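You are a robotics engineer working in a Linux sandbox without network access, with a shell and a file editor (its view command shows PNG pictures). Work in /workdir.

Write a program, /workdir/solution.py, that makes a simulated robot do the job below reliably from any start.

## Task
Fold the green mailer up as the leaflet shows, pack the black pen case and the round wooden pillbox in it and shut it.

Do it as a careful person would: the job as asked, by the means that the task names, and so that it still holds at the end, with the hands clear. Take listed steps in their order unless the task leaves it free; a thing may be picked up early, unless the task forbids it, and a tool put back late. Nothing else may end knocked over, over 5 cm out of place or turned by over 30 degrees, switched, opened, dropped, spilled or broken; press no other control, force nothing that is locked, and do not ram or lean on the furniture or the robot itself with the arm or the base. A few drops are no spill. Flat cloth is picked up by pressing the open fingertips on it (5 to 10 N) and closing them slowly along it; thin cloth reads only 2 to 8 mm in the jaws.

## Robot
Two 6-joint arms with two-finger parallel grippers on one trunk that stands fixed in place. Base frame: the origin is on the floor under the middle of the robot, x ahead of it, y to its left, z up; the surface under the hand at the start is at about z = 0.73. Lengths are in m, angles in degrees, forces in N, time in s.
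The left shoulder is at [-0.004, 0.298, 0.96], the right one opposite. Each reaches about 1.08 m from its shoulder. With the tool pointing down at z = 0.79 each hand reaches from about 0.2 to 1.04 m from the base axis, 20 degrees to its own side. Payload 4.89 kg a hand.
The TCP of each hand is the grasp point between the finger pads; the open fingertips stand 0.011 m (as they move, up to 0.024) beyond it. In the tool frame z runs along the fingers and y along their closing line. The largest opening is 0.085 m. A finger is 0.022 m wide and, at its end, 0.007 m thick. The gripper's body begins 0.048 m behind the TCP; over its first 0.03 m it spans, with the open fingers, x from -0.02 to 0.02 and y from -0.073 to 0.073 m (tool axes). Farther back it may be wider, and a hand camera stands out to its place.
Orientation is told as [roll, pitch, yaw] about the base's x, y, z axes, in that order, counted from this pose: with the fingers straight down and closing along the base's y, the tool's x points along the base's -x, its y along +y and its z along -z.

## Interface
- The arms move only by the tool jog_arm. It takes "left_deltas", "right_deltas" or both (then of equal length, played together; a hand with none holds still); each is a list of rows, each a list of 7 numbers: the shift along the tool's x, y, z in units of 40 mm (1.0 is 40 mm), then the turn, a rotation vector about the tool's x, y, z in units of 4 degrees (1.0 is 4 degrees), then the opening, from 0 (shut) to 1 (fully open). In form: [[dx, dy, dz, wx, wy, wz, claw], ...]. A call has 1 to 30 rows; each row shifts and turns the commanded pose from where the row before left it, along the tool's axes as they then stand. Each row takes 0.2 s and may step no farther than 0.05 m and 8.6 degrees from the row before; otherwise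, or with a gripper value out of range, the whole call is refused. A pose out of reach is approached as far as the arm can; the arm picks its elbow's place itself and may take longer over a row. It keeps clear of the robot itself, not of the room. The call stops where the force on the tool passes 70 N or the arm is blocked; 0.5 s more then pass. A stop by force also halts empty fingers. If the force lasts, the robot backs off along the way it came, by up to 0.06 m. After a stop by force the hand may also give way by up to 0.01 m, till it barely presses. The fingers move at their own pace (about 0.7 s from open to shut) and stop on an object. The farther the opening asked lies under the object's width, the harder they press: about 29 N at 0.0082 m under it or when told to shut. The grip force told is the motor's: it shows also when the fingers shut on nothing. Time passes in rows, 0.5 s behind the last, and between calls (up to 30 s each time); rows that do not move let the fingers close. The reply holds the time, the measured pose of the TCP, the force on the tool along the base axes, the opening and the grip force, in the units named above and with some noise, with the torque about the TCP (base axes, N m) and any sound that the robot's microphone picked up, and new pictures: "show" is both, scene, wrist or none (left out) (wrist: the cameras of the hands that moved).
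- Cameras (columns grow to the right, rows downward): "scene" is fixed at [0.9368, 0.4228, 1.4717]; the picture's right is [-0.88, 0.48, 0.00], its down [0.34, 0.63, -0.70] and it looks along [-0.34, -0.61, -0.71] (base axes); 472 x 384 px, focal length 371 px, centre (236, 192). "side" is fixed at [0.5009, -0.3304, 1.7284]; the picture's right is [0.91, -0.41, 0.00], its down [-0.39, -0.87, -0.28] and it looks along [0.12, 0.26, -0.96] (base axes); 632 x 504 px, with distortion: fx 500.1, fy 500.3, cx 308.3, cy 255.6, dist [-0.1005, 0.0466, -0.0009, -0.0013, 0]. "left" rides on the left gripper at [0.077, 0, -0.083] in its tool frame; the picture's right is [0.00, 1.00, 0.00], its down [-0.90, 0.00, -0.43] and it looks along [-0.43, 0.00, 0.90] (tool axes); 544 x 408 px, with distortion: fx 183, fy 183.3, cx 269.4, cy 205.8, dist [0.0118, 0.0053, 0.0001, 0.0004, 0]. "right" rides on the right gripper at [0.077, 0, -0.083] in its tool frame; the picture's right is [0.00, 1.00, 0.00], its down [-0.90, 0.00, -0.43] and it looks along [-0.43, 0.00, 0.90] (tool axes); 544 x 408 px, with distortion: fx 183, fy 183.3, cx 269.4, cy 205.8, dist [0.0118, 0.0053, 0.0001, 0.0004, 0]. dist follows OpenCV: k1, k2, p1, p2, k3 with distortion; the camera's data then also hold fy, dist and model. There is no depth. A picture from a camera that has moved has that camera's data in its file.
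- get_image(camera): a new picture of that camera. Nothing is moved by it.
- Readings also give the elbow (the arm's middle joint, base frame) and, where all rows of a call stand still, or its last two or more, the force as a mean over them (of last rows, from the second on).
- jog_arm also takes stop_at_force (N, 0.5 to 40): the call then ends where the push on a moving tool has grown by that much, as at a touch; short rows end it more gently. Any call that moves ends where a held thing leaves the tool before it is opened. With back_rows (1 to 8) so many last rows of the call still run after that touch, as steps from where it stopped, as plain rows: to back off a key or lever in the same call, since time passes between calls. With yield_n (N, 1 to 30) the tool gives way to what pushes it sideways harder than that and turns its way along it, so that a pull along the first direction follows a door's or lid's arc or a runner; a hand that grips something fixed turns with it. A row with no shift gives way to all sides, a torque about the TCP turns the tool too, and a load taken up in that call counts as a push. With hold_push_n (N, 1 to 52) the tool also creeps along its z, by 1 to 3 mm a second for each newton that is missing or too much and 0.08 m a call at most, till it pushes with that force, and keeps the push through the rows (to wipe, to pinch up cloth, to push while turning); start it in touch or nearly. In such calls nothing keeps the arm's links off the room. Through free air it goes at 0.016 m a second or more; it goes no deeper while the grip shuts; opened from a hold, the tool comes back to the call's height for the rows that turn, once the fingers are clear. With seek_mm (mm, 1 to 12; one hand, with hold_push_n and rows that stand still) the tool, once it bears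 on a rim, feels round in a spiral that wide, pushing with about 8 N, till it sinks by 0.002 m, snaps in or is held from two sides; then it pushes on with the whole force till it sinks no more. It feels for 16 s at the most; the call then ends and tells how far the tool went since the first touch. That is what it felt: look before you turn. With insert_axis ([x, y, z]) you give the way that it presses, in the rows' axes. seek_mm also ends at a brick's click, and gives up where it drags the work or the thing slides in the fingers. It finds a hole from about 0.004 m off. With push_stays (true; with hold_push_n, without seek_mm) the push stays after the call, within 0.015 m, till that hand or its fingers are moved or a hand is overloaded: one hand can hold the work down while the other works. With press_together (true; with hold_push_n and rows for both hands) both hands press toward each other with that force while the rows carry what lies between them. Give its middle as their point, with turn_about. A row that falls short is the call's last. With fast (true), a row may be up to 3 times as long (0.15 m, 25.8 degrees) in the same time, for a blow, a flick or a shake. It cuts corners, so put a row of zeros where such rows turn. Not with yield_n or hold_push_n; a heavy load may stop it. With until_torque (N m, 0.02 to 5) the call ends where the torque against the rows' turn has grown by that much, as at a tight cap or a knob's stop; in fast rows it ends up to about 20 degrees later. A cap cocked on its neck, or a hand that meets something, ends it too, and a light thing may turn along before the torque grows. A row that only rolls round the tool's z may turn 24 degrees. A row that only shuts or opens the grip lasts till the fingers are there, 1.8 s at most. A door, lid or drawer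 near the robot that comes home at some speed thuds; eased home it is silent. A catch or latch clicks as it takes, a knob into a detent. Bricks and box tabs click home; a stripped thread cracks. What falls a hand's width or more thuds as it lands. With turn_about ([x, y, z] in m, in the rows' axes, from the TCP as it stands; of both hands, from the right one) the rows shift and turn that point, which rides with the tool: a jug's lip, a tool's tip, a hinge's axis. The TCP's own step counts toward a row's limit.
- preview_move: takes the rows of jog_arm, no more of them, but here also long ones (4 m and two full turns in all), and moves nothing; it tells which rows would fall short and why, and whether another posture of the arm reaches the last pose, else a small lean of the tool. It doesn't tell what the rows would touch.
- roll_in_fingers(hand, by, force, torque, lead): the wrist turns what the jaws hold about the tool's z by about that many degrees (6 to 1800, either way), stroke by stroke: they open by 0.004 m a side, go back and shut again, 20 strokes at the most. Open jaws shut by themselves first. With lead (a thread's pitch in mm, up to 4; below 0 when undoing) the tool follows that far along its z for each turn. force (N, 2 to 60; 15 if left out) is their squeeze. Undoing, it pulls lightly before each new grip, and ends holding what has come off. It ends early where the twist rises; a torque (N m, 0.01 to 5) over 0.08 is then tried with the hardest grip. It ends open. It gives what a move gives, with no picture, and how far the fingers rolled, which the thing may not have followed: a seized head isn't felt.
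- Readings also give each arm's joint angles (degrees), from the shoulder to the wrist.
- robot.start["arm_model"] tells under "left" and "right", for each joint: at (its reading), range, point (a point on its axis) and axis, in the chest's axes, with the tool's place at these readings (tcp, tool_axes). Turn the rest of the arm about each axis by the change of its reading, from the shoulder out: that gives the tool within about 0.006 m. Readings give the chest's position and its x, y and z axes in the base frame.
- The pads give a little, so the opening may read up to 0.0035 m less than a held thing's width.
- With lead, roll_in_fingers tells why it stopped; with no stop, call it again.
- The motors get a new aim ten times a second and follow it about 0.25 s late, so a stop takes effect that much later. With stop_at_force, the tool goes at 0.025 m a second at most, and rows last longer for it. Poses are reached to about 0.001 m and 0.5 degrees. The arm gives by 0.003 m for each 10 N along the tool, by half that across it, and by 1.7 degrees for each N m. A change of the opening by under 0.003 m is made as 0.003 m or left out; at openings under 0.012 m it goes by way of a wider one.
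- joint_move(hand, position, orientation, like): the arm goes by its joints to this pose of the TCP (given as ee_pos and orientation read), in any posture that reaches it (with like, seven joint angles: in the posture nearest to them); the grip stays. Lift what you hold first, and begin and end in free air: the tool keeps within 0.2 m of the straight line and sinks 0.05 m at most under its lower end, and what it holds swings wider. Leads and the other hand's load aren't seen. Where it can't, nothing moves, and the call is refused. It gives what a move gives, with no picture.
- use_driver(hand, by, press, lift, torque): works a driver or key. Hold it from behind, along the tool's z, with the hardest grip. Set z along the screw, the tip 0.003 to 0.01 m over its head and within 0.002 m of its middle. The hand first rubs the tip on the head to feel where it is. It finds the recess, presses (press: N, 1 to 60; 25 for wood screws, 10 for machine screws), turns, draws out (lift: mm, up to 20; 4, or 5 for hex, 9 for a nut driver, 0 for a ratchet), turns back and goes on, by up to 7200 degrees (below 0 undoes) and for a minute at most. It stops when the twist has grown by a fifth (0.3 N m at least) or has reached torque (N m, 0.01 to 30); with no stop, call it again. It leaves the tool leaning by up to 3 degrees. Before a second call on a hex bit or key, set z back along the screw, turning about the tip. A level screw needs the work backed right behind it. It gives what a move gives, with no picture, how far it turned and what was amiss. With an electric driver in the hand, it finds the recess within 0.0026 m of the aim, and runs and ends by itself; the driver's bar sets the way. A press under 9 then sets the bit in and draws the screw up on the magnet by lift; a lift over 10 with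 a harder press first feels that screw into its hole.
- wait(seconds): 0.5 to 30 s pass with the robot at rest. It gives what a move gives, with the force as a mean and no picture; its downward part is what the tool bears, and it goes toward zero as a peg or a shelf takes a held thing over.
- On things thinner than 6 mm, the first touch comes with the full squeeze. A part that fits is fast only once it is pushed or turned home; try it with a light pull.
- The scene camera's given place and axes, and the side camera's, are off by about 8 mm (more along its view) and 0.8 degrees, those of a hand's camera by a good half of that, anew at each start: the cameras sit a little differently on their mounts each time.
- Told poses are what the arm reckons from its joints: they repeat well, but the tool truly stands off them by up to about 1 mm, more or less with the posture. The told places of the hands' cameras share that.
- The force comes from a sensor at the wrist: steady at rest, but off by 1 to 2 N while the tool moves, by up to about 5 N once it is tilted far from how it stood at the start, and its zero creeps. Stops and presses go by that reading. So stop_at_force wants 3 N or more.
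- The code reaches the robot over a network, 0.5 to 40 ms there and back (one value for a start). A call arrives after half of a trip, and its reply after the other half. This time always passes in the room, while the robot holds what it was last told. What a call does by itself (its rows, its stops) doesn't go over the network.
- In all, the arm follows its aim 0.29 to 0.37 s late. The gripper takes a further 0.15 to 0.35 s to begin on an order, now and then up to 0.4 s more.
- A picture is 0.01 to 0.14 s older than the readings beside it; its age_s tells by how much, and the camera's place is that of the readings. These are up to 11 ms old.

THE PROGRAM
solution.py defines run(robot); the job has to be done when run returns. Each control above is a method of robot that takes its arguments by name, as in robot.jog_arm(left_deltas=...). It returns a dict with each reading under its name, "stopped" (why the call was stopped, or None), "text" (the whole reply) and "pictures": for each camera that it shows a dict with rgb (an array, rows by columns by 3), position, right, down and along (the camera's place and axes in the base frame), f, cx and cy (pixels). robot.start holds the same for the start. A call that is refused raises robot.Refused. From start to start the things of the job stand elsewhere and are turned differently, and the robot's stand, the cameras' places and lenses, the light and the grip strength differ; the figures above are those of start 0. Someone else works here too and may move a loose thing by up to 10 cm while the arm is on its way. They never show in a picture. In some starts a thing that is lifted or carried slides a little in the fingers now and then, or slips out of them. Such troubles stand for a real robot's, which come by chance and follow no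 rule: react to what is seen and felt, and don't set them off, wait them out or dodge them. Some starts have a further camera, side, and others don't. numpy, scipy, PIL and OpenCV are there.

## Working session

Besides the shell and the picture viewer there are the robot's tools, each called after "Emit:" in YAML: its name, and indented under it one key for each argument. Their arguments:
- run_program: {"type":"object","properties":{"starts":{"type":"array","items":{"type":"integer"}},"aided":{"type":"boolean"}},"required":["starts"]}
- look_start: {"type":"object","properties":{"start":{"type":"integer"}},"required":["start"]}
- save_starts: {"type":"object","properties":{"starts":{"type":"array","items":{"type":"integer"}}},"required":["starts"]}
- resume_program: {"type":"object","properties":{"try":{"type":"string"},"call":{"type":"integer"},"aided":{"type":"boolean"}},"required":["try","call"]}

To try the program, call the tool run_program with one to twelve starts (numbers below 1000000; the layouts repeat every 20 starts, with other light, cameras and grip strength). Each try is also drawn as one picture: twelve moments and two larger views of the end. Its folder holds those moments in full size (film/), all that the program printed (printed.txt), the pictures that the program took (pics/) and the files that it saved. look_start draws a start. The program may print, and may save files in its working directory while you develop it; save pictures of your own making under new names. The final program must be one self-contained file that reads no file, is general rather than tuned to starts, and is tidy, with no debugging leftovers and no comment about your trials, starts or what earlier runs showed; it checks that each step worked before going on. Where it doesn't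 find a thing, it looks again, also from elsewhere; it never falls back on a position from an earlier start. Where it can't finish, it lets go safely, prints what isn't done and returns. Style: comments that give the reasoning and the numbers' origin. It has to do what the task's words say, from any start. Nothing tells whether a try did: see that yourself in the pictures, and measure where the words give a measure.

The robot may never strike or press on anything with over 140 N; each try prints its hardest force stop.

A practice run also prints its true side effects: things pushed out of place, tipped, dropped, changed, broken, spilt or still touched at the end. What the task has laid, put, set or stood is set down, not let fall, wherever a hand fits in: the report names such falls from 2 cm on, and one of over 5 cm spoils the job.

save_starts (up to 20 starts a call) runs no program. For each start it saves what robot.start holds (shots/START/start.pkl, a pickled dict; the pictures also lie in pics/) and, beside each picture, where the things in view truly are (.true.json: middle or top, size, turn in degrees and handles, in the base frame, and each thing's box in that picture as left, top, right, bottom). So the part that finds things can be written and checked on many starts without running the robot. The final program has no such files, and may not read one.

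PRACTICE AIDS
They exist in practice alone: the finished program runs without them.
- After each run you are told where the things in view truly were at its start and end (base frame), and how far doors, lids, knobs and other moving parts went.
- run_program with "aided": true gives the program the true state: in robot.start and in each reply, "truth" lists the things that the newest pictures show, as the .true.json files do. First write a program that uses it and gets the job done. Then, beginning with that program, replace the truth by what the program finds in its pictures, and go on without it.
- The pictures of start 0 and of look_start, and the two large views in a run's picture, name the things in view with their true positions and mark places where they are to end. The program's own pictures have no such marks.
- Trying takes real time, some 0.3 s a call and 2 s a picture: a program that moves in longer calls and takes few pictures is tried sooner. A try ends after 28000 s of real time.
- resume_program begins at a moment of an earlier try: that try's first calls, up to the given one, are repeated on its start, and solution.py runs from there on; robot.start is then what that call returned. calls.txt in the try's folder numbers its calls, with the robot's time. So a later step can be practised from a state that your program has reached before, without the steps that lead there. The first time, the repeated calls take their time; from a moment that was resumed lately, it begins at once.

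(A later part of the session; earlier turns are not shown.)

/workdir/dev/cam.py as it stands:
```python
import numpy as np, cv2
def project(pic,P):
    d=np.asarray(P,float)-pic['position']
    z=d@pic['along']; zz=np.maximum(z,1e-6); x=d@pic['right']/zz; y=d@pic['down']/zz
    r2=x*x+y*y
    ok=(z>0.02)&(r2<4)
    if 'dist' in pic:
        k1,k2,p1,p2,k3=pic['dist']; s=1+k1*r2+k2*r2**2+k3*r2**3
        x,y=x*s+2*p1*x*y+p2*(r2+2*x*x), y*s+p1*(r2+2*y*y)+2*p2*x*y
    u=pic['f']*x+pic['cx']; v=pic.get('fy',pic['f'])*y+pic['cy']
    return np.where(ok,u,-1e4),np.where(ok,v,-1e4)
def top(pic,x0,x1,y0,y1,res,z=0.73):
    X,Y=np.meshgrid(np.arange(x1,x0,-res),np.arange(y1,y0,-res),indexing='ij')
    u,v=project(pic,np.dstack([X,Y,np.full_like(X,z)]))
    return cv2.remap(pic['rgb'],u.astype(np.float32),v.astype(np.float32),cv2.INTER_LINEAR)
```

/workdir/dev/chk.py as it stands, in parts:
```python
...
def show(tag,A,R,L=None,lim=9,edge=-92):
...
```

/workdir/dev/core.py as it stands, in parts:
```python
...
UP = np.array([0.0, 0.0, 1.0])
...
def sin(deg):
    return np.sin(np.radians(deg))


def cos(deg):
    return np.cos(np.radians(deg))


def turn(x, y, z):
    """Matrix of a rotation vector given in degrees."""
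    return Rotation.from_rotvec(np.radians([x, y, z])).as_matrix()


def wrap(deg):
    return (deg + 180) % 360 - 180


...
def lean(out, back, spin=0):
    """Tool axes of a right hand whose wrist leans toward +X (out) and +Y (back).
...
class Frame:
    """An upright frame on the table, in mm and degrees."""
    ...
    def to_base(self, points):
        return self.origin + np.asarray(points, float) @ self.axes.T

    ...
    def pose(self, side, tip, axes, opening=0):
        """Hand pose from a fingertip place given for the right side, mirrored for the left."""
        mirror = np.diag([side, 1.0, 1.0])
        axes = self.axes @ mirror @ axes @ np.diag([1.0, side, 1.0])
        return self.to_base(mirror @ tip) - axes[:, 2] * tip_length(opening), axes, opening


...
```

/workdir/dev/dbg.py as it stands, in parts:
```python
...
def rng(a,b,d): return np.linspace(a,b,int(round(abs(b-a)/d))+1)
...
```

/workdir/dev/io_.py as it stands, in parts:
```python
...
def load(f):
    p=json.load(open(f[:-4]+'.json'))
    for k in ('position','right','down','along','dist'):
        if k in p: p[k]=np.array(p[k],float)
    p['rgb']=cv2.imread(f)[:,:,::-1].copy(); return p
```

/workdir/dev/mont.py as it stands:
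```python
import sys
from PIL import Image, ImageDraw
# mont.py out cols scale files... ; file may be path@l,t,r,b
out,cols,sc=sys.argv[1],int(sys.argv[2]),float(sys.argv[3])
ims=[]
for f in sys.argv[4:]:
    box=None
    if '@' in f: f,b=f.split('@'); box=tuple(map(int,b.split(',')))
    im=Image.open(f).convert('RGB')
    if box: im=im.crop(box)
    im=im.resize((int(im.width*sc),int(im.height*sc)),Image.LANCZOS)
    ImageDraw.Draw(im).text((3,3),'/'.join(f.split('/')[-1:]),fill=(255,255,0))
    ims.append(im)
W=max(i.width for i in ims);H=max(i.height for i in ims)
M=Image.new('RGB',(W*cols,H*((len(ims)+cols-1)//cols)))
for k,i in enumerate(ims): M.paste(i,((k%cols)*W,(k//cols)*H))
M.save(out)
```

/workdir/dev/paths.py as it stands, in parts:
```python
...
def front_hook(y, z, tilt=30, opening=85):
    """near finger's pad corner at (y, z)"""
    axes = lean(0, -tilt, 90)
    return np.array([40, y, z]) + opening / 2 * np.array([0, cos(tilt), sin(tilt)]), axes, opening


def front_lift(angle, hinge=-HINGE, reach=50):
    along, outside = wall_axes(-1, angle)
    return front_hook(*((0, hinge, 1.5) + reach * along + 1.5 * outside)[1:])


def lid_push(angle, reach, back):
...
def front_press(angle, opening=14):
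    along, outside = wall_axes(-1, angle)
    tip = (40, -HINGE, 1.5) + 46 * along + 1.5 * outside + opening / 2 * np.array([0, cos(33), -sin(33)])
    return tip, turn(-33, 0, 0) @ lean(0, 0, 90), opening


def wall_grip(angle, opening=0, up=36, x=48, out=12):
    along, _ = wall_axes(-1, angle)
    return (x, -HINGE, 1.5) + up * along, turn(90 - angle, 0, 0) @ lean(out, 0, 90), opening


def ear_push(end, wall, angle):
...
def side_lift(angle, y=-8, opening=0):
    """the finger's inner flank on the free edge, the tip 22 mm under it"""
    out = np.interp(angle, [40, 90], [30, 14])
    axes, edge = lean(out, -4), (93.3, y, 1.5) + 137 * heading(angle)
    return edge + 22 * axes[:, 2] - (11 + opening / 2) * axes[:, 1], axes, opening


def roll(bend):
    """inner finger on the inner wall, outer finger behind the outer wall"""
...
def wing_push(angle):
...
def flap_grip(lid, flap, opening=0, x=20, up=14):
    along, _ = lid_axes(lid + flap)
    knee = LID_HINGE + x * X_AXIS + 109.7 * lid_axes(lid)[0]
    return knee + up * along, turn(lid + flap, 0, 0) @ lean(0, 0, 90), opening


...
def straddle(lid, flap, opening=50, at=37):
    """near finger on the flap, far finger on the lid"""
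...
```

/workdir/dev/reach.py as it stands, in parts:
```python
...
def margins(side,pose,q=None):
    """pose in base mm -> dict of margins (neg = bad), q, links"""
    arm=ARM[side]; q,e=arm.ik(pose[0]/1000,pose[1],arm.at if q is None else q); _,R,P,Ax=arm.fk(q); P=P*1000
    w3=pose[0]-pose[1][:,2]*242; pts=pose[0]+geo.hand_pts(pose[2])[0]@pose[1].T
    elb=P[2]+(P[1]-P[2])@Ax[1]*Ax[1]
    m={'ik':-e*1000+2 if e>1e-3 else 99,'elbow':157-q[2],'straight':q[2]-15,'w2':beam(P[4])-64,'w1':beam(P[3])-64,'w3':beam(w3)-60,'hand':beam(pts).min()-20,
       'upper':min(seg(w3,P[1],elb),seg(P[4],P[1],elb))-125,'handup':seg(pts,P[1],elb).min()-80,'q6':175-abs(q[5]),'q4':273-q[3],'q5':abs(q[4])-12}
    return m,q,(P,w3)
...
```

View /workdir/a.png

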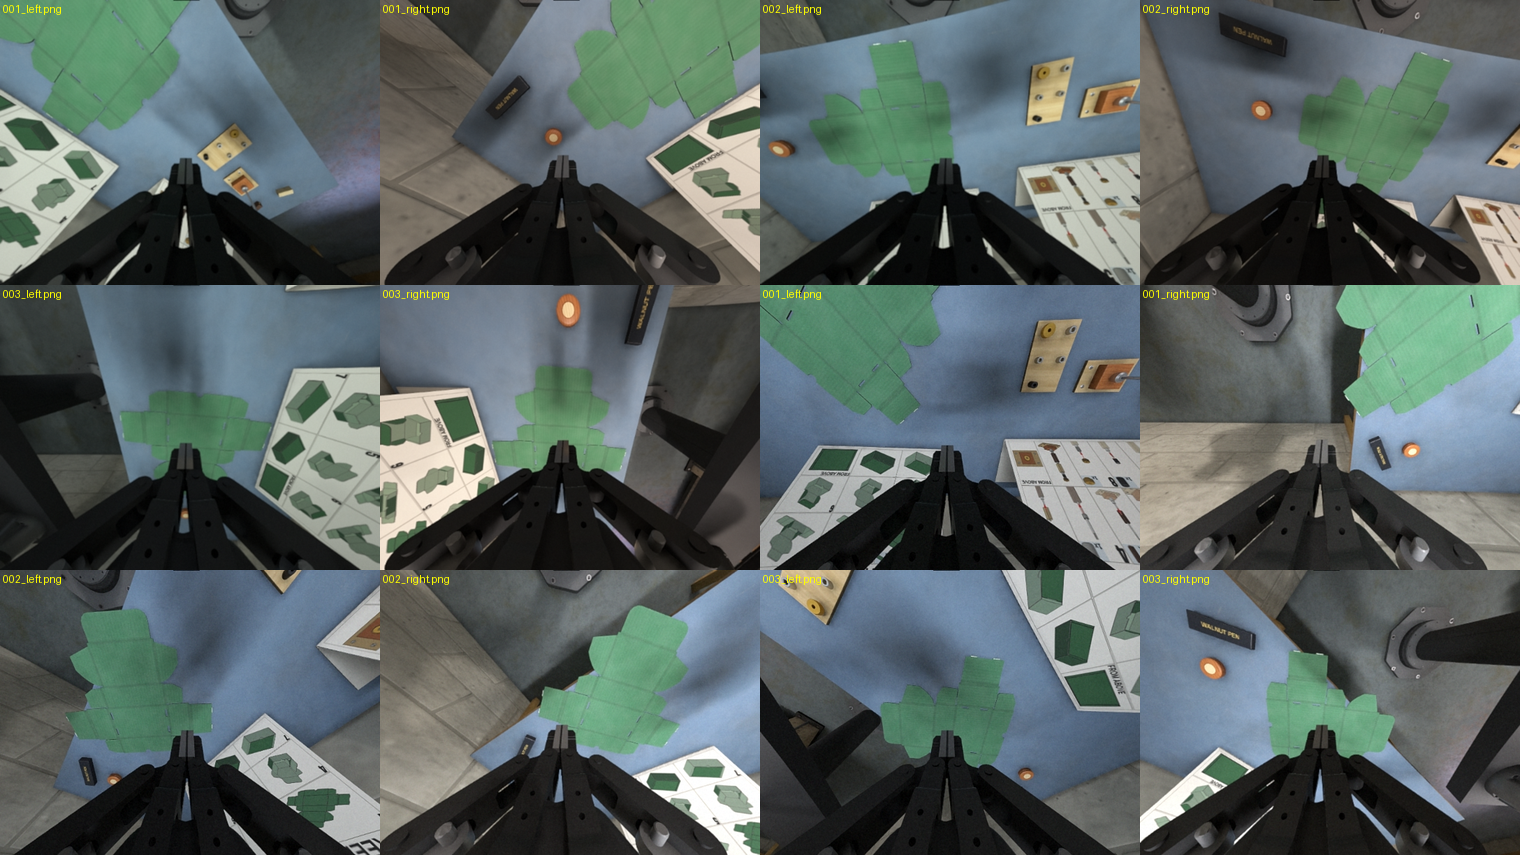

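```bash
cd /workdir/dev; cat > v1.py <<'E'
import pickle,json,glob,numpy as np,cv2
from cam import *
import matplotlib; matplotlib.use('Agg'); import matplotlib.pyplot as P
E
python -c "import matplotlib" 2>&1; cat > v1.py <<'E'
import pickle,json,glob,numpy as np,cv2
from cam import *
exec(open('core.py').read())
rows=[]
for s in range(20):
    st=pickle.load(open(f'../shots/{s}/start.pkl','rb')); T={}
    for f in glob.glob(f'../shots/{s}/pics/*.true.json'):
        d=json.load(open(f)); d=d if isinstance(d,list) else d['things']
        for t in d: T[t['name']]=t
    m=T['green mailer']; F=Frame(m['centre'][0]*1000,m['centre'][1]*1000,730,m['yaw']); rs=np.random.default_rng(0)
    G=F.to_base(np.c_[rs.uniform(-70,70,300),rs.uniform(-100,270,300),np.full(300,3)])/1000
    B=F.to_base(np.c_[rs.uniform(160,200,300)*rs.choice([-1,1],300),rs.uniform(80,180,300),np.zeros(300)])/1000
    p=T['black pen case']; Fp=Frame(p['centre'][0]*1000,p['centre'][1]*1000,749,p['yaw']); K=Fp.to_base(np.c_[rs.uniform(-55,55,300),rs.uniform(-8,8,300),np.zeros(300)])/1000
    q=T['round wooden pillbox']; a=rs.uniform(0,360,300); O=np.array(q['centre'])+np.c_[.02*cos(a),.02*sin(a),np.full(300,.01)]
    for c,pic in st['pictures'].items():
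        L=np.log(cv2.GaussianBlur(pic['rgb'].astype(np.float32),(0,0),0.8)+4); o=[]
        for Q in (G,B,K,O):
            u,v=project(pic,Q); k=(u>0)&(v>0)&(u<L.shape[1]-1)&(v<(L.shape[0]-1 if c in('side','scene') else 225))
            if k.sum()<50: o+=[np.nan]*3; continue
            l=np.median(L[v[k].astype(int),u[k].astype(int)],0); o+=[l[1]-(l[0]+l[2])/2,l[2]-l[0],l[1]]
        rows.append((c,s,o))
np.set_printoptions(precision=2,suppress=True,linewidth=200)
for c in ('left','right','side','scene'):
    A=np.array([o for n,s,o in rows if n==c]); print(c,'  green(g,b,l) table pen pill')
    for pc in (0,10,50,90,100): print('  ',pc,np.nanpercentile(A,pc,axis=0))
E
python v1.py
```

```text
Traceback (most recent call last):
  File "<string>", line 1, in <module>
    import matplotlib
ModuleNotFoundError: No module named 'matplotlib'
left   green(g,b,l) table pen pill
   0 [ 0.34 -0.08  4.46 -0.    0.08  4.5   0.01 -0.33  3.73 -0.19 -1.11  4.23]
   10 [ 0.35 -0.02  4.67  0.    0.1   4.56  0.01 -0.25  3.74 -0.12 -1.05  4.28]
   50 [ 0.37  0.04  4.83  0.03  0.19  4.78  0.02 -0.03  3.97  0.02 -0.98  4.64]
   90 [ 0.38  0.08  4.94  0.04  0.22  4.96  0.04  0.02  4.04  0.04 -0.45  4.76]
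   100 [ 0.4   0.19  5.04  0.04  0.34  4.98  0.06  0.06  4.06  0.05 -0.28  5.13]
right   green(g,b,l) table pen pill
   0 [ 0.33 -0.07  4.58 -0.01  0.06  4.67  0.   -0.41  3.51 -0.05 -0.98  4.4 ]
   10 [ 0.36 -0.04  4.6   0.02  0.06  4.76  0.01 -0.38  3.54 -0.04 -0.96  4.5 ]
   50 [ 0.37  0.01  4.76  0.03  0.14  4.86  0.05 -0.18  4.03 -0.01 -0.82  4.67]
   90 [ 0.39  0.06  5.01  0.04  0.18  5.04  0.09 -0.06  4.33  0.03 -0.72  4.84]
   100 [ 0.39  0.07  5.08  0.05  0.2   5.15  0.09 -0.02  4.42  0.04 -0.7   4.97]
side   green(g,b,l) table pen pill
   0 [ 0.33 -0.07  4.57 -0.01  0.04  4.56 -0.03 -0.29  3.55 -0.17 -1.04  4.25]
   10 [ 0.34 -0.04  4.6  -0.    0.1   4.59 -0.01 -0.26  3.65 -0.13 -0.96  4.39]
   50 [ 0.37  0.01  4.71  0.02  0.15  4.71  0.02 -0.16  3.9  -0.05 -0.78  4.52]
   90 [ 0.39  0.05  4.93  0.04  0.2   4.94  0.04  0.03  4.27 -0.   -0.25  4.71]
   100 [0.39 0.09 4.95 0.05 0.22 5.   0.05 0.08 4.44 0.03 0.05 4.76]
scene   green(g,b,l) table pen pill
   0 [ 0.34 -0.07  4.51 -0.01  0.09  4.55 -0.02 -0.38  3.31 -0.15 -1.28  3.87]
   10 [ 0.35 -0.03  4.63  0.01  0.1   4.6  -0.   -0.28  3.66 -0.14 -0.88  4.26]
   50 [ 0.36  0.02  4.73  0.03  0.17  4.71  0.04 -0.08  3.88 -0.02 -0.42  4.54]
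   90 [0.39 0.05 4.92 0.04 0.22 4.92 0.07 0.1  4.38 0.04 0.12 4.69]
   100 [0.39 0.08 4.95 0.05 0.22 4.97 0.11 0.37 5.15 0.08 0.34 4.96]
```

```bash
cd /workdir/dev; python - <<'E'
import pickle,numpy as np,cv2
st=pickle.load(open('../shots/17/start.pkl','rb')); p=st['pictures']['side']; print({k:(v if k!='rgb' else (v.shape,v.dtype)) for k,v in p.items()})
print(p['rgb'][300:305,480:485].mean((0,1)),p['rgb'][300:305,260:265].mean((0,1)),p['rgb'][400:405,200:205].mean((0,1)))
im=cv2.imread('../shots/17/pics/000_side.png')[:,:,::-1]; print(im[300:305,480:485].mean((0,1)))
V,tr=pickle.load(open('../runs/034_start21/survey.pkl','rb'))
p=V[2]['left']['rgb']; print(p[100:105,300:305].mean((0,1)),p[150:155,200:205].mean((0,1)),p[10:15,50:55].mean((0,1)),p[300:305,240:245].mean((0,1)))
E
```

```text
{'position': array([ 0.3733, -0.35  ,  2.0733]), 'right': array([ 0.7645, -0.6446,  0.    ]), 'down': array([-0.6077, -0.7207, -0.3337]), 'along': array([ 0.2151,  0.2551, -0.9427]), 'f': 619.9, 'cx': 308.3, 'cy': 255.6, 'fy': 620.2, 'dist': array([-0.1005,  0.0466, -0.0009, -0.0013,  0.    ]), 'model': 'radial', 'age_s': 0.027, 'rgb': ((504, 632, 3), dtype('uint8'))}
[70.36 78.12 84.68] [58.56 88.64 61.12] [56.08 55.88 52.  ]
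[70.36 78.12 84.68]
[ 74.84  91.76 103.44] [ 82.4  131.04  97.08] [96.84 99.08 89.4 ] [ 8.64 11.16 10.72]
```

```bash
cd /workdir/dev; cat > view.py <<'E'


class View:
    """One picture and its camera. `mount` corrects the told place (mm) and axes (degrees)."""

    def __init__(self, picture, mount, opening=None):
        self.picture, self.mount = picture, mount
        # Log ratios do not change with shade; the 12 keeps grain in black parts from looking coloured.
        red, green, blue = cv2.split(np.log(cv2.GaussianBlur(picture["rgb"].astype(np.float32), (0, 0), 0.7) + 12))
        self.colour = np.dstack([green - (red + blue) / 2, blue - red, green])
        if opening is not None:
            # A hand's own fingers and links fill a wedge in the lower half of its picture.
            rows, columns = np.indices(red.shape)
            x, y = (columns - picture["cx"]) / picture["f"], (rows - picture["cy"]) / picture["f"]
            wedge = opening / 230 + np.interp(y, [0.05, 0.28, 0.36, 1], [0.11, 0.2, 0.45, 1.6])
            self.colour[(y > 0.05) & (abs(x) < wedge)] = np.nan

    def camera(self, mount=None):
        mount = self.mount if mount is None else mount
        axes = np.column_stack([self.picture[name] for name in ("right", "down", "along")])
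        return 1000 * np.asarray(self.picture["position"]) + axes @ mount[:3], axes @ turn(*mount[3:])

    def pixels(self, points, mount=None):
        """Columns and rows of points (..., 3); far outside the picture for what it cannot show."""
        position, axes = self.camera(mount)
        seen = (points - position) @ axes
        x, y = np.moveaxis(seen[..., :2] / np.maximum(seen[..., 2:], 1), -1, 0)
        k1, k2, p1, p2, k3 = self.picture.get("dist", np.zeros(5))
        square = np.minimum(x * x + y * y, 5)
        scale = 1 + square * (k1 + square * (k2 + square * k3))
        x, y = (x * scale + 2 * p1 * x * y + p2 * (square + 2 * x * x),
                y * scale + 2 * p2 * x * y + p1 * (square + 2 * y * y))
        focal = self.picture["f"], self.picture.get("fy", self.picture["f"])
        return np.stack([x, y], -1) * focal + (self.picture["cx"], self.picture["cy"])

    def at(self, pixels):
        """Greenness, blueness and lightness at a 2-d array of pixels; NaN where nothing is seen."""
        pixels = np.clip(pixels, -9, 9999).astype(np.float32)
        return cv2.remap(self.colour, pixels, None, cv2.INTER_LINEAR, borderValue=(math.nan,) * 3)

    def sample(self, points):
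        return self.at(self.pixels(points))
E
cat > v2.py <<'E'
import pickle,sys
exec(open('core.py').read()+open('view.py').read())
out=[]
for run in ('034_start21','034_start38'):
    V,tr=pickle.load(open(f'../runs/{run}/survey.pkl','rb'))
    X,Y=np.meshgrid(np.arange(1200,250,-5.),np.arange(750,-750,-5.),indexing='ij'); G=np.dstack([X,Y,X*0+730])
    ims=[]
    for st in V[1:]:
        for c in st:
            v=View(st[c],np.zeros(6),0); col=np.nan_to_num(v.sample(G),nan=-1)
            ims.append(cv2.applyColorMap(np.uint8(np.clip((col[...,1]+0.3)/0.8*255,0,255)),cv2.COLORMAP_TURBO))
    out+= [np.hstack(ims[:3]),np.hstack(ims[3:])]
cv2.imwrite('../a.png',cv2.resize(np.vstack(out),None,fx=1.4,fy=1.4))
E
python v2.py
```

```text
(no output)
```

View /workdir/a.png

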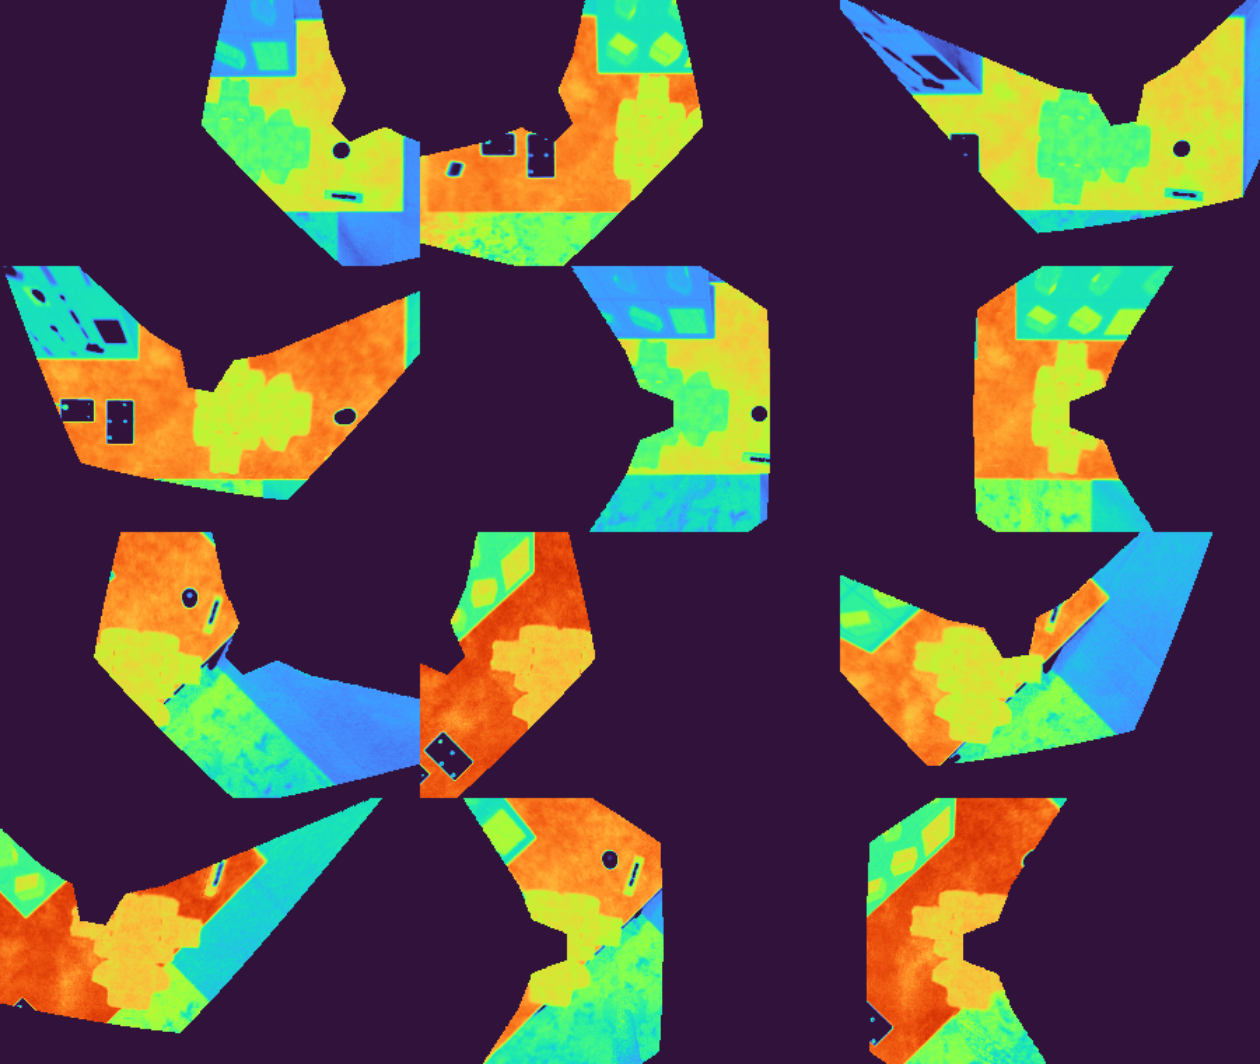

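```bash
cd /workdir/dev; cat > model.py <<'E'


# The mailer, in mm: X to the right, Y toward the lid, the origin under the middle of the base.
BOARD = 3.0
HINGE = 56.5                            # Y of the back wall's crease; the front one is opposite
WALL = 65.0                             # crease to crease, and crease to edge on the front wall
LID, FLAP = 109.7, 58.8
EAR = [(90, 59), (140, 59), (143, 62), (143, 103), (119, 118), (90, 121)]
WING = [(82, 124), (97, 128), (112, 138), (127, 153), (139, 172), (139, 205), (82, 223)]


def strip(*right_half):
    return [*right_half, *((-x, y) for x, y in reversed(right_half))]


def sideways(x, y, far_x, far_y):
    return [(x, -y), (far_x, -far_y), (far_x, far_y), (x, y)]


# name: (the panel it hangs on, a point of the crease, the way it folds, its outline)
PANELS = {
    "base": (None, (0, 0), (0, 0), strip((93.3, -HINGE), (93.3, HINGE))),
    "front": ("base", (0, -HINGE), (-1, 0), strip((90, -121), (90, -HINGE))),
    "back": ("base", (0, HINGE), (1, 0), strip((90, HINGE), (90, 121.5))),
    "lid": ("back", (0, 121.5), (1, 0), strip((82, 121.5), (82, 231.2))),
    "flap": ("lid", (0, 231.2), (1, 0), strip((78, 231.2), (78, 272), (73, 283), (62, 290))),
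    **{f"{NAME[side]} {name}": (parent.format(NAME[side]), (side * shape[0][0], 0), (0, -side),
                                [(side * x, y) for x, y in shape])
       for side in NAME for name, parent, shape in (
           ("front ear", "front", [(x, -y) for x, y in EAR]), ("back ear", "back", EAR), ("wing", "lid", WING),
           ("outer wall", "base", sideways(93.3, 58, 158.3, 58)),
           ("wall top", "{} outer wall", sideways(158.3, 54, 165.2, 54)),
           ("inner wall", "{} wall top", sideways(165.2, 53.5, 229, 51)))},
}


def rim(outline):
    """Points every 7 mm or so round an outline, and the outward normals there."""
    corners = np.array([(x, y, 0.0) for x, y in outline])
    points, normals = [], []
    for a, b in zip(corners, np.roll(corners, -1, 0)):
        count = math.ceil(np.linalg.norm(b - a) / 7)
        normal = np.cross(b - a, UP) / np.linalg.norm(b - a)
        points += [a + (b - a) * (i + 0.5) / count for i in range(count)]
        normals += [normal * np.sign(normal @ (a - corners.mean(0)))] * count
    return np.array(points), np.array(normals)


RIMS = {name: rim(panel[3]) for name, panel in PANELS.items()}


def panel_places(box, folds):
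    """{panel: (axes, origin)} of each panel's middle plane, for {panel: angle of its crease}."""
    places = {None: (box.axes, box.origin + BOARD / 2 * UP)}
    for name, (parent, crease, way, _) in PANELS.items():
        axes, origin = places[parent]
        folded = axes @ turn(*folds.get(name, 0) * np.array([*way, 0]))
        places[name] = folded, origin + (axes - folded) @ (*crease, 0)
    del places[None]
    return places


def faces(box, folds, eye):
    """Rim points and normals of each panel's face that is turned to the eye."""
    found = []
    for name, (axes, origin) in panel_places(box, folds).items():
        lift = BOARD / 2 * np.sign((eye - origin) @ axes[:, 2]) * axes[:, 2]
        found.append((origin + lift + RIMS[name][0] @ axes.T, RIMS[name][1] @ axes.T))
    return found


GREEN = 0.17                            # greenness: the card has 0.3 or more, all else under 0.08


def match_outline(view, box, folds, span):
    """Where the green ends near the model's outline: rim indices, found pixels, normals, tries."""
    parts = faces(box, folds, view.camera()[0])
    cover = np.zeros(view.colour.shape[:2], np.uint8)
    for points, _ in parts:
        cv2.fillPoly(cover, [np.int32(8 * np.clip(view.pixels(points), -9999, 9999))], 1, shift=3)
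    points, outward = (np.vstack(column) for column in zip(*parts))
    pixels = view.pixels(points)
    along = view.pixels(points + np.roll(points, -1, 0) * 0) * 0
    return pixels
E
python - <<'E'
s=open('/workdir/dev/model.py').read()
s=s[:s.index('def faces(')]+'''def faces(box, folds, eye):
    """Per panel: rim points, and the ways along and out of the rim, on the face toward the eye."""
    found = []
    for name, (axes, origin) in panel_places(box, folds).items():
        points, normals = (part @ axes.T for part in RIMS[name])
        lift = BOARD / 2 * np.sign((eye - origin) @ axes[:, 2]) * axes[:, 2]
        found.append((origin + lift + points, np.cross(axes[:, 2], normals), normals))
    return found


GREEN = 0.17                            # greenness: the card has 0.3 or more, all else under 0.08


def match_outline(view, box, folds, span):
    """Seeks the end of the green within `span` pixels of the model's silhouette.

    Gives the rim points that matched, their pixels and normals, and how many were in view.
    """
    parts = faces(box, folds, view.camera()[0])
    cover = np.zeros(view.colour.shape[:2], np.float32)
    for points, _, _ in parts:
        cv2.fillPoly(cover, [np.int32(8 * np.clip(view.pixels(points), -9999, 9999))], 1, shift=3)
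    points, along, outward = (np.vstack(column) for column in zip(*parts))
    pixels = view.pixels(points)
    normals = (view.pixels(points + along) - pixels)[:, ::-1] * (1, -1)
    normals *= np.sign(np.sum(normals * (view.pixels(points + outward) - pixels), 1, keepdims=True))
    normals /= np.linalg.norm(normals, axis=1, keepdims=True) + 1e-9

    def across(steps):
        return np.clip(pixels[:, None] + normals[:, None] * np.array(steps)[:, None], -9, 9999).astype(np.float32)

    steps = np.arange(-span - 3, span + 3.1, 0.5)
    colour = view.at(across(steps))
    covered = cv2.remap(cover, across([-3, 3, 5, 7]), None, cv2.INTER_NEAREST)
    in_view = (covered == (1, 0, 0, 0)).all(1) & np.isfinite(colour).all((1, 2))
    index, found = [], []
    for i in np.flatnonzero(in_view):
        green = colour[i, :, 0]
        ends = 6 + np.flatnonzero((green[6:-6] > GREEN) & (green[7:-5] <= GREEN))
        if len(ends):
            end = ends[np.argmin(abs(steps[ends]))]
            if green[end - 6:end].min() > GREEN > green[end + 1:end + 7].max():
                # Blur spreads the step; its middle is where half of it is made.
                share = (green[end - 5:end + 7] - green[end + 6]) / (green[end - 5] - green[end + 6])
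                index.append(i)
                found.append(pixels[i] + normals[i] * (steps[end - 5] + 0.5 * np.clip(share, 0, 1).sum() - 0.25))
    return np.array(index, int), np.reshape(found, (-1, 2)), normals[index], int(in_view.sum())


def fit_mailer(views, box, folds, free=(), mounts=(), spans=(12, 6, 3)):
    """Fits the place, the creases named in `free` and the given camera mounts to the silhouette.

    Gives the frame, the folds and the share of the silhouette in view that agrees within 1.5 px.
    """
    def unpack(values):
        frame = Frame(*box.origin + (*values[:2], 0), box.yaw + values[2])
        bends = {**folds, **{name: folds[name] + change for name, change in zip(free, values[4:])}}
        return frame, bends, {id(mount): new for mount, new in zip(mounts, values[4 + len(free):].reshape(-1, 6))}

    def misses(values):
        frame, bends, trial = unpack(values)
        errors = []
        for view, (index, found, normals, _) in zip(views, matches):
            points = np.vstack([part[0] for part in faces(frame, bends, view.camera()[0])])[index]
            errors.append(np.sum((found - view.pixels(points, trial.get(id(view.mount)))) * normals, 1) - values[3])
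        # What the pictures leave open stays near its first value: spreads in mm, pixels and degrees.
        return np.concatenate([*errors, 0.5 * values / spread])

    spread = np.array([15, 15, 5, 0.1, *[15] * len(free), *[3, 3, 3, 0.3, 0.3, 0.3] * len(mounts)])
    values = np.concatenate([np.zeros(4 + len(free)), *mounts])
    for span in spans:
        matches = [match_outline(view, *unpack(values)[:2], span) for view in views]
        fit = least_squares(misses, values, loss="soft_l1", f_scale=span / 8, x_scale=spread, max_nfev=8)
        values = fit.x
        for mount in mounts:
            mount[:] = unpack(values)[2][id(mount)]
    agreeing = np.sum(abs(fit.fun[:-len(values)]) < 1.5)
    fit_mailer.dbg = values, agreeing, np.std(fit.fun[:-len(values)])
    return *unpack(values)[:2], agreeing / max(30, sum(match[3] for match in matches))


CELL = 8.0                              # mm, of the maps of the table
GRID = np.dstack(np.meshgrid(np.arange(100, 1300, CELL), np.arange(-1000, 1000, CELL), indexing="ij"))
BLANK = [panel[3] for panel in PANELS.values()]


def stamp(outlines, yaw, margin=0):
    """Outlines turned by yaw and widened, as map cells round their origin."""
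    half = 48
    cells = np.zeros((2 * half + 1, 2 * half + 1), np.float32)
    for outline in outlines:
        corners = np.array(outline, float) @ turn(0, 0, yaw)[:2, :2].T / CELL + half
        cv2.fillPoly(cells, [np.int32(8 * corners[:, ::-1])], 1, shift=3)
    return np.float32(cv2.distanceTransform(np.uint8(1 - cells), cv2.DIST_L2, 5) * CELL <= margin)


def on_table(height):
    return np.dstack([GRID, np.full(GRID.shape[:2], height)])


def find_blank(views, height):
    """The flat blank's place and turn to a cell and 5 degrees, or None."""
    green = np.float32(np.any([view.sample(on_table(height + BOARD))[..., 0] > GREEN for view in views], 0))
    best = 0.45, None                   # hands and arms may hide half of it
    for yaw in range(-180, 180, 5):
        inside = stamp(BLANK, yaw)
        pattern = (2 * inside - stamp(BLANK, yaw, 24)) / inside.sum()
        score = cv2.filter2D(green, -1, pattern, borderType=cv2.BORDER_CONSTANT)
        if score.max() > best[0]:
            best = score.max(), Frame(*GRID.reshape(-1, 2)[score.argmax()], height, yaw)
    find_blank.dbg = best[0]
    return best[1]
'''
open('/workdir/dev/model.py','w').write(s)
E
cat > v3.py <<'E'
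import pickle,sys,time,glob,json
exec(open('core.py').read()+open('view.py').read()+open('model.py').read())
np.set_printoptions(precision=2,suppress=True,linewidth=200)
for s in range(20):
    st=pickle.load(open(f'../shots/{s}/start.pkl','rb')); T={}
    for f in glob.glob(f'../shots/{s}/pics/*.true.json'):
        d=json.load(open(f)); d=d if isinstance(d,list) else d['things']
        for t in d: T[t['name']]=t
    m=T['green mailer']; t=time.time()
    b=find_blank([View(p,np.zeros(6),85 if c in('left','right') else None) for c,p in st['pictures'].items() if c!='side'],730)
    print(s,(b.origin-1000*np.array(m['centre']))[:2],wrap(b.yaw-m['yaw']),round(float(find_blank.dbg),2),round(time.time()-t,1),end=' | ')
print()
for run in ('034_start21','034_start38'):
    V,tr=pickle.load(open(f'../runs/{run}/survey.pkl','rb')); M={'left':np.zeros(6),'right':np.zeros(6)}
    views=[View(st[c],M[c],0) for st in V[1:] for c in st]; t=time.time()
    b=find_blank(views,730); print(b.origin,b.yaw,find_blank.dbg)
    b,f,q=fit_mailer(views,b,{},mounts=list(M.values()),spans=(14,8,4,3)); m=tr['green mailer']
    print(b.origin-1000*np.array(m['centre']),wrap(b.yaw-m['yaw']),q,fit_mailer.dbg,time.time()-t)
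    for v in views:
        b2,f,q=fit_mailer([v],b,{}); print('  ',b2.origin-b.origin,round(b2.yaw-b.yaw,2),round(q,2),fit_mailer.dbg[1:])
E
python v3.py
```

```text
0 [-10.  -1.] 2.0 0.93 0.2 | 1 [ 3. -1.] -1.0 0.96 0.2 | 2 [ 1. -1.] 1.0 0.95 0.2 | 3 [-6.  5.] -2.0 0.94 0.2 | 4 [11.  7.] -2.0 0.92 0.2 | 5 [ 0. -2.] 1.0 0.94 0.2 | 6 [8. 1.] -2.0 0.95 0.2 | 7 [2. 0.] 0.0 0.94 0.2 | 8 [-6.  6.] 0.0 0.94 0.2 | 9 [0. 0.] 0.0 0.94 0.2 | 10 [-2. -8.] 1.0 0.95 0.2 | 11 [-1. -6.] 0.0 0.94 0.2 | 12 [-10.  -2.] 3.0 0.9 0.2 | 13 [-5. 11.] 0.0 0.95 0.2 | 14 [-2.  0.] 3.0 0.94 0.2 | 15 [-5. -1.] 3.0 0.94 0.2 | 16 [2. 3.] -1.0 0.94 0.2 | 17 [2. 7.] -2.0 0.9 0.2 | 18 [ 0. -2.] 1.0 0.95 0.2 | 19 [3. 6.] -2.0 0.88 0.2 | 
[700. -64. 730.] 175 0.96107787
[ 1.74  0.54 -1.  ] -0.03283971571701727 0.9789272030651341 (array([-1.26,  2.54,  0.97, -0.14,  3.57,  2.73,  2.31,  0.08,  0.09, -0.43,  6.08,  5.57, -9.07,  0.29,  0.14, -0.04]), np.int64(1022), np.float64(0.4307489682358355)) 1.745330810546875
   [-0.26  0.1   0.  ] 0.03 0.99 (np.int64(163), np.float64(0.40201841159126395))
   [ 0.07 -0.05  0.  ] 0.16 0.98 (np.int64(137), np.float64(0.37095952971154406))
   [ 0.4  -0.06  0.  ] -0.05 0.98 (np.int64(186), np.float64(0.3325033775218916))
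   [-0.15 -0.31  0.  ] -0.15 0.97 (np.int64(195), np.float64(0.42707041814527))
   [ 0.08 -0.04  0.  ] -0.04 0.98 (np.int64(179), np.float64(0.456802231300975))
   [ 0.36 -0.16  0.  ] -0.08 0.98 (np.int64(162), np.float64(0.31908909807854663))
[740. 264. 730.] 85 0.9615768
[-0.   -0.52 -1.  ] -0.09343334125651381 0.9454191033138402 (array([-0.  ,  1.48, -1.09, -0.06,  2.76, -0.97,  1.57, -0.24, -0.44, -0.05,  6.41,  4.45, -4.68, -0.28,  0.17, -0.24]), np.int64(970), np.float64(0.6562841801528788)) 1.6505351066589355
   [-0.14  0.14  0.  ] 0.06 0.88 (np.int64(122), np.float64(0.8529462550336059))
   [-0.28 -0.44  0.  ] -0.04 0.96 (np.int64(124), np.float64(0.4092847778913475))
   [-0.07 -0.05  0.  ] -0.08 0.93 (np.int64(195), np.float64(0.7396116754031782))
   [0.02 0.06 0.  ] 0.05 0.99 (np.int64(211), np.float64(0.46674764196236135))
   [0.18 0.64 0.  ] -0.02 0.93 (np.int64(155), np.float64(0.7563451948000464))
   [ 0.05 -0.34  0.  ] -0.02 0.97 (np.int64(166), np.float64(0.5043654891710523))
```

```bash
cd /workdir/dev
python - <<'E'
import pickle,numpy as np,geo
np.set_printoptions(precision=3,suppress=True,linewidth=200)
st=pickle.load(open('../shots/3/start.pkl','rb'))
for h in ('left','right'):
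    a=geo.Arm(st,h); x,R,P,A=a.fk(a.at); print(h,a.at,a.rng.T); print(np.c_[P,A]); print(x)
print(st['arm_model']['left'].keys(), [k for k in st])
E
```

```text
left [23.59 15.48 82.73 98.23 89.99 23.57] [[-170.  -95.    2.  -66. -170. -175.]
 [ 170.  112.  164.  273.  170.  175.]]
[[ 0.06   0.42   0.96   0.     0.    -1.   ]
 [ 0.005  0.293  0.96   0.4    0.916  0.   ]
 [ 0.161  0.368  1.37   0.4    0.916  0.   ]
 [ 0.517  0.213  1.314 -0.4   -0.916  0.   ]
 [ 0.466  0.097  1.314  0.916 -0.4    0.   ]
 [ 0.558  0.056  1.214 -0.     0.     1.   ]]
[0.558 0.056 1.072]
right [ -2.52   0.31 102.42 102.68  89.99  -2.48] [[-170.  -95.    2.  -66. -170. -175.]
 [ 170.  112.  164.  273.  170.  175.]]
[[ 0.06  -0.42   0.96   0.     0.     1.   ]
 [ 0.066 -0.282  0.96   0.044  0.999  0.   ]
 [ 0.063 -0.413  1.385  0.044  0.999  0.   ]
 [ 0.445 -0.43   1.299 -0.044 -0.999  0.   ]
 [ 0.45  -0.303  1.299 -0.999  0.044  0.001]
 [ 0.55  -0.307  1.198 -0.001  0.    -1.   ]]
[ 0.55  -0.307  1.056]
dict_keys(['at', 'range', 'point', 'axis', 'slides', 'tcp', 'tool_axes']) ['stopped', 'text', 'time_s', 'left_ee_pos', 'left_orientation', 'left_wrist_force', 'left_ft_torque', 'left_opening', 'left_grip_force', 'left_joint angles', 'left_elbow', 'right_ee_pos', 'right_orientation', 'right_wrist_force', 'right_ft_torque', 'right_opening', 'right_grip_force', 'right_joint angles', 'right_elbow', 'chest position', 'chest axes', 'pictures', 'arm_model']
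```

```bash
cd /workdir/dev; cat > s6.py <<'E'
exec(open('chk.py').read())
def rng(a,b,d): return np.linspace(a,b,int(round(abs(b-a)/d))+1)
LID=[(a,None,np.interp(a,[45,80],[-6,0])) for a in rng(27,92,6.5)]+[(102,208,6),(112,205,15),(122,170,22),(128,110,22),(134,60,18),(141,54,11),(148,52,5)]
G=lambda a,w=0: wall_grip(a,w,x=40,out=0,up=42)
K={'hook0':front_hook(-138,45,15),'hook1':front_hook(-130,0,25),'hook2':front_hook(-112,-28),'lift0':front_lift(0,HINGE,163),'lift30':front_lift(30,HINGE,163),'lift84':front_lift(84,HINGE,163),
 'f0':front_lift(0),'f60':front_lift(60),'G60':G(60),'p154':front_press(154),'lid27':lid_push(*LID[0]),'lid60':lid_push(*LID[5]),'lid92':lid_push(*LID[10]),'lid122':lid_push(*LID[13]),'lid148':lid_push(*LID[-1]),
 'h1':((45,102,8),lean(25,20,60)),'h2':((45,8,8),lean(28,0)),'h3':((185,0,8),lean(15,0,90),70),'grip':wall_grip(88,x=58),
 'ear-25':ear_push(1,86,-25),'ear165':ear_push(1,86,165),'fear':ear_push(-1,86,0),'sl':side_lift(16,-32),'rb':lid_push(60,None,0),'wing':wing_push(-25),'flap0':up if 0 else (flap_grip(0,0,70,30)[0]+(0,0,62),lean(0,0,90),70),'flap':flap_grip(-50,105,0,30),'cl':straddle(-19,57),'pen':((5,0,90),lean(0,0,90),36)}
import sys
for name,F in (('19',Frame(388,0,730,-90)),('19+',Frame(388,-60,730,-90)),('6',Frame(488,0,730,-90)),('3',Frame(643,0,730,-90)),('3+',Frame(643,60,730,-90)),('18',Frame(690,270,730,-45)),('18b',Frame(660,300,730,-75))):
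    for side in (1,-1):
        o=[]
        for k,p in K.items():
            m,q,_=reach.margins(side,F.pose(side,np.array(p[0],float),*p[1:])); j=min(m,key=m.get)
            if m[j]<2: o.append(f'{k}:{j}{m[j]:.0f}')
        print(name,side,' '.join(o))
E
python s6.py
```

```text
19 1 sl:elbow-2
19 -1 sl:elbow-2
19+ 1 fear:elbow-2 sl:elbow-2
19+ -1 sl:elbow1
6 1 
6 -1 
3 1 
3 -1 
3+ 1 
3+ -1 
18 1 p154:ik-819 lid27:ik-914 lid60:ik-1027 lid92:ik-982 lid122:ik-856 lid148:ik-372 h1:ik-901 h2:ik-206 h3:ik-247 ear-25:ik-823 sl:ik-155 rb:ik-1010 wing:ik-855 flap0:ik-800 cl:ik-973 pen:ik-139
18 -1 
18b 1 p154:ik-826 lid27:ik-825 lid60:ik-986 lid92:ik-314 lid122:ik-888 lid148:ik-163 h1:ik-925 rb:ik-825 wing:straight-5 flap0:ik-897 cl:ik-973 pen:ik-179
18b -1 
```

```bash
cd /workdir/dev; cat > v4.py <<'E'
import pickle,sys,time,glob,json
exec(open('core.py').read()+open('view.py').read()+open('model.py').read())
for s in range(20):
    st=pickle.load(open(f'../shots/{s}/start.pkl','rb')); T={}
    for f in glob.glob(f'../shots/{s}/pics/*.true.json'):
        d=json.load(open(f)); d=d if isinstance(d,list) else d['things']
        for t in d: T[t['name']]=t
    m=T['green mailer']; b=Frame(m['centre'][0]*1000,m['centre'][1]*1000,730,m['yaw']); free=0
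    for c,p in st['pictures'].items():
        v=View(p,np.zeros(6),85 if c in('left','right') else None)
        if c in ('side','scene'): 
            pass
        col=v.sample(on_table(730)); near=np.linalg.norm(GRID-b.to_base((0,50,0))[:2]-(40,0),axis=2)<300
        k=near&(col[...,0]<0.1)&(col[...,2]>4.2)
        if k.sum()<100: continue
        ref=np.percentile(col[k][:,1],65); free=free|(abs(col[...,1]-ref)<0.06)&(abs(col[...,0])<0.1)|(col[...,0]>GREEN)&near
    free=cv2.morphologyEx(np.uint8(free),cv2.MORPH_OPEN,np.ones((3,3)))
    n,lab=cv2.connectedComponents(free); i,j=np.round((b.origin[:2]-GRID[0,0])/CELL).astype(int); P=GRID[lab==lab[i,j]]
    pb=T.get('small peg board',{}).get('centre'); k=(P[:,1]<-330)
    print(s,'edge',np.percentile(P[k,0],1) if k.any() else None,'end',np.percentile(P[:,1],0.2),'peg',pb,'items y',T['black pen case']['centre'][1],T['round wooden pillbox']['centre'][1],[ (n,t['centre'],t['size']) for n,t in T.items() if s==12 and 'mailer' not in n])
E
python v4.py; cd ..; python dev/mont.py a.png 3 1.0 shots/3/pics/000_scene.png shots/10/pics/000_scene.png shots/5/pics/000_scene.png shots/12/pics/000_scene.png shots/18/pics/000_scene.png shots/19/pics/000_scene.png
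```

```text
0 edge 444.0 end -592.0 peg None items y -0.344 -0.381 []
1 edge 460.0 end -680.0 peg [0.645, 0.32, 0.737] items y -0.467 -0.46 []
2 edge 508.0 end -576.0 peg None items y -0.374 -0.267 []
3 edge 548.0 end -640.0 peg None items y -0.365 -0.365 []
4 edge 444.0 end -640.0 peg None items y -0.378 -0.476 []
5 edge 492.0 end -640.0 peg None items y -0.495 -0.34 []
6 edge 412.0 end -584.0 peg None items y -0.317 -0.315 []
7 edge 508.0 end -592.0 peg None items y -0.421 -0.366 []
8 edge 444.0 end -576.0 peg None items y -0.399 -0.289 []
9 edge 548.0 end -592.0 peg None items y -0.389 -0.339 []
10 edge 524.0 end -704.0 peg None items y -0.45 -0.505 []
11 edge 454.88 end -704.0 peg None items y -0.278 -0.359 []
12 edge 548.0 end -592.0 peg None items y -0.337 -0.306 [('black pen case', [0.626, -0.337, 0.739], [0.135, 0.036, 0.019]), ('round wooden pillbox', [0.77, -0.306, 0.74], [0.051, 0.051, 0.02]), ('knurled brass nut', [0.69, 0.395, 0.745], [0.024, 0.024, 0.014])]
13 edge 452.0 end -584.0 peg None items y -0.341 -0.364 []
14 edge 452.0 end -640.0 peg None items y -0.308 -0.422 []
15 edge 500.15999999999997 end -576.0 peg None items y -0.333 -0.383 []
16 edge 452.0 end -592.0 peg None items y -0.312 -0.319 []
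17 edge 458.32 end -584.0 peg None items y -0.282 -0.239 []
18 edge None end -168.0 peg None items y -0.005 0.078 []
19 edge 316.0 end -584.0 peg None items y -0.31 -0.277 []
```

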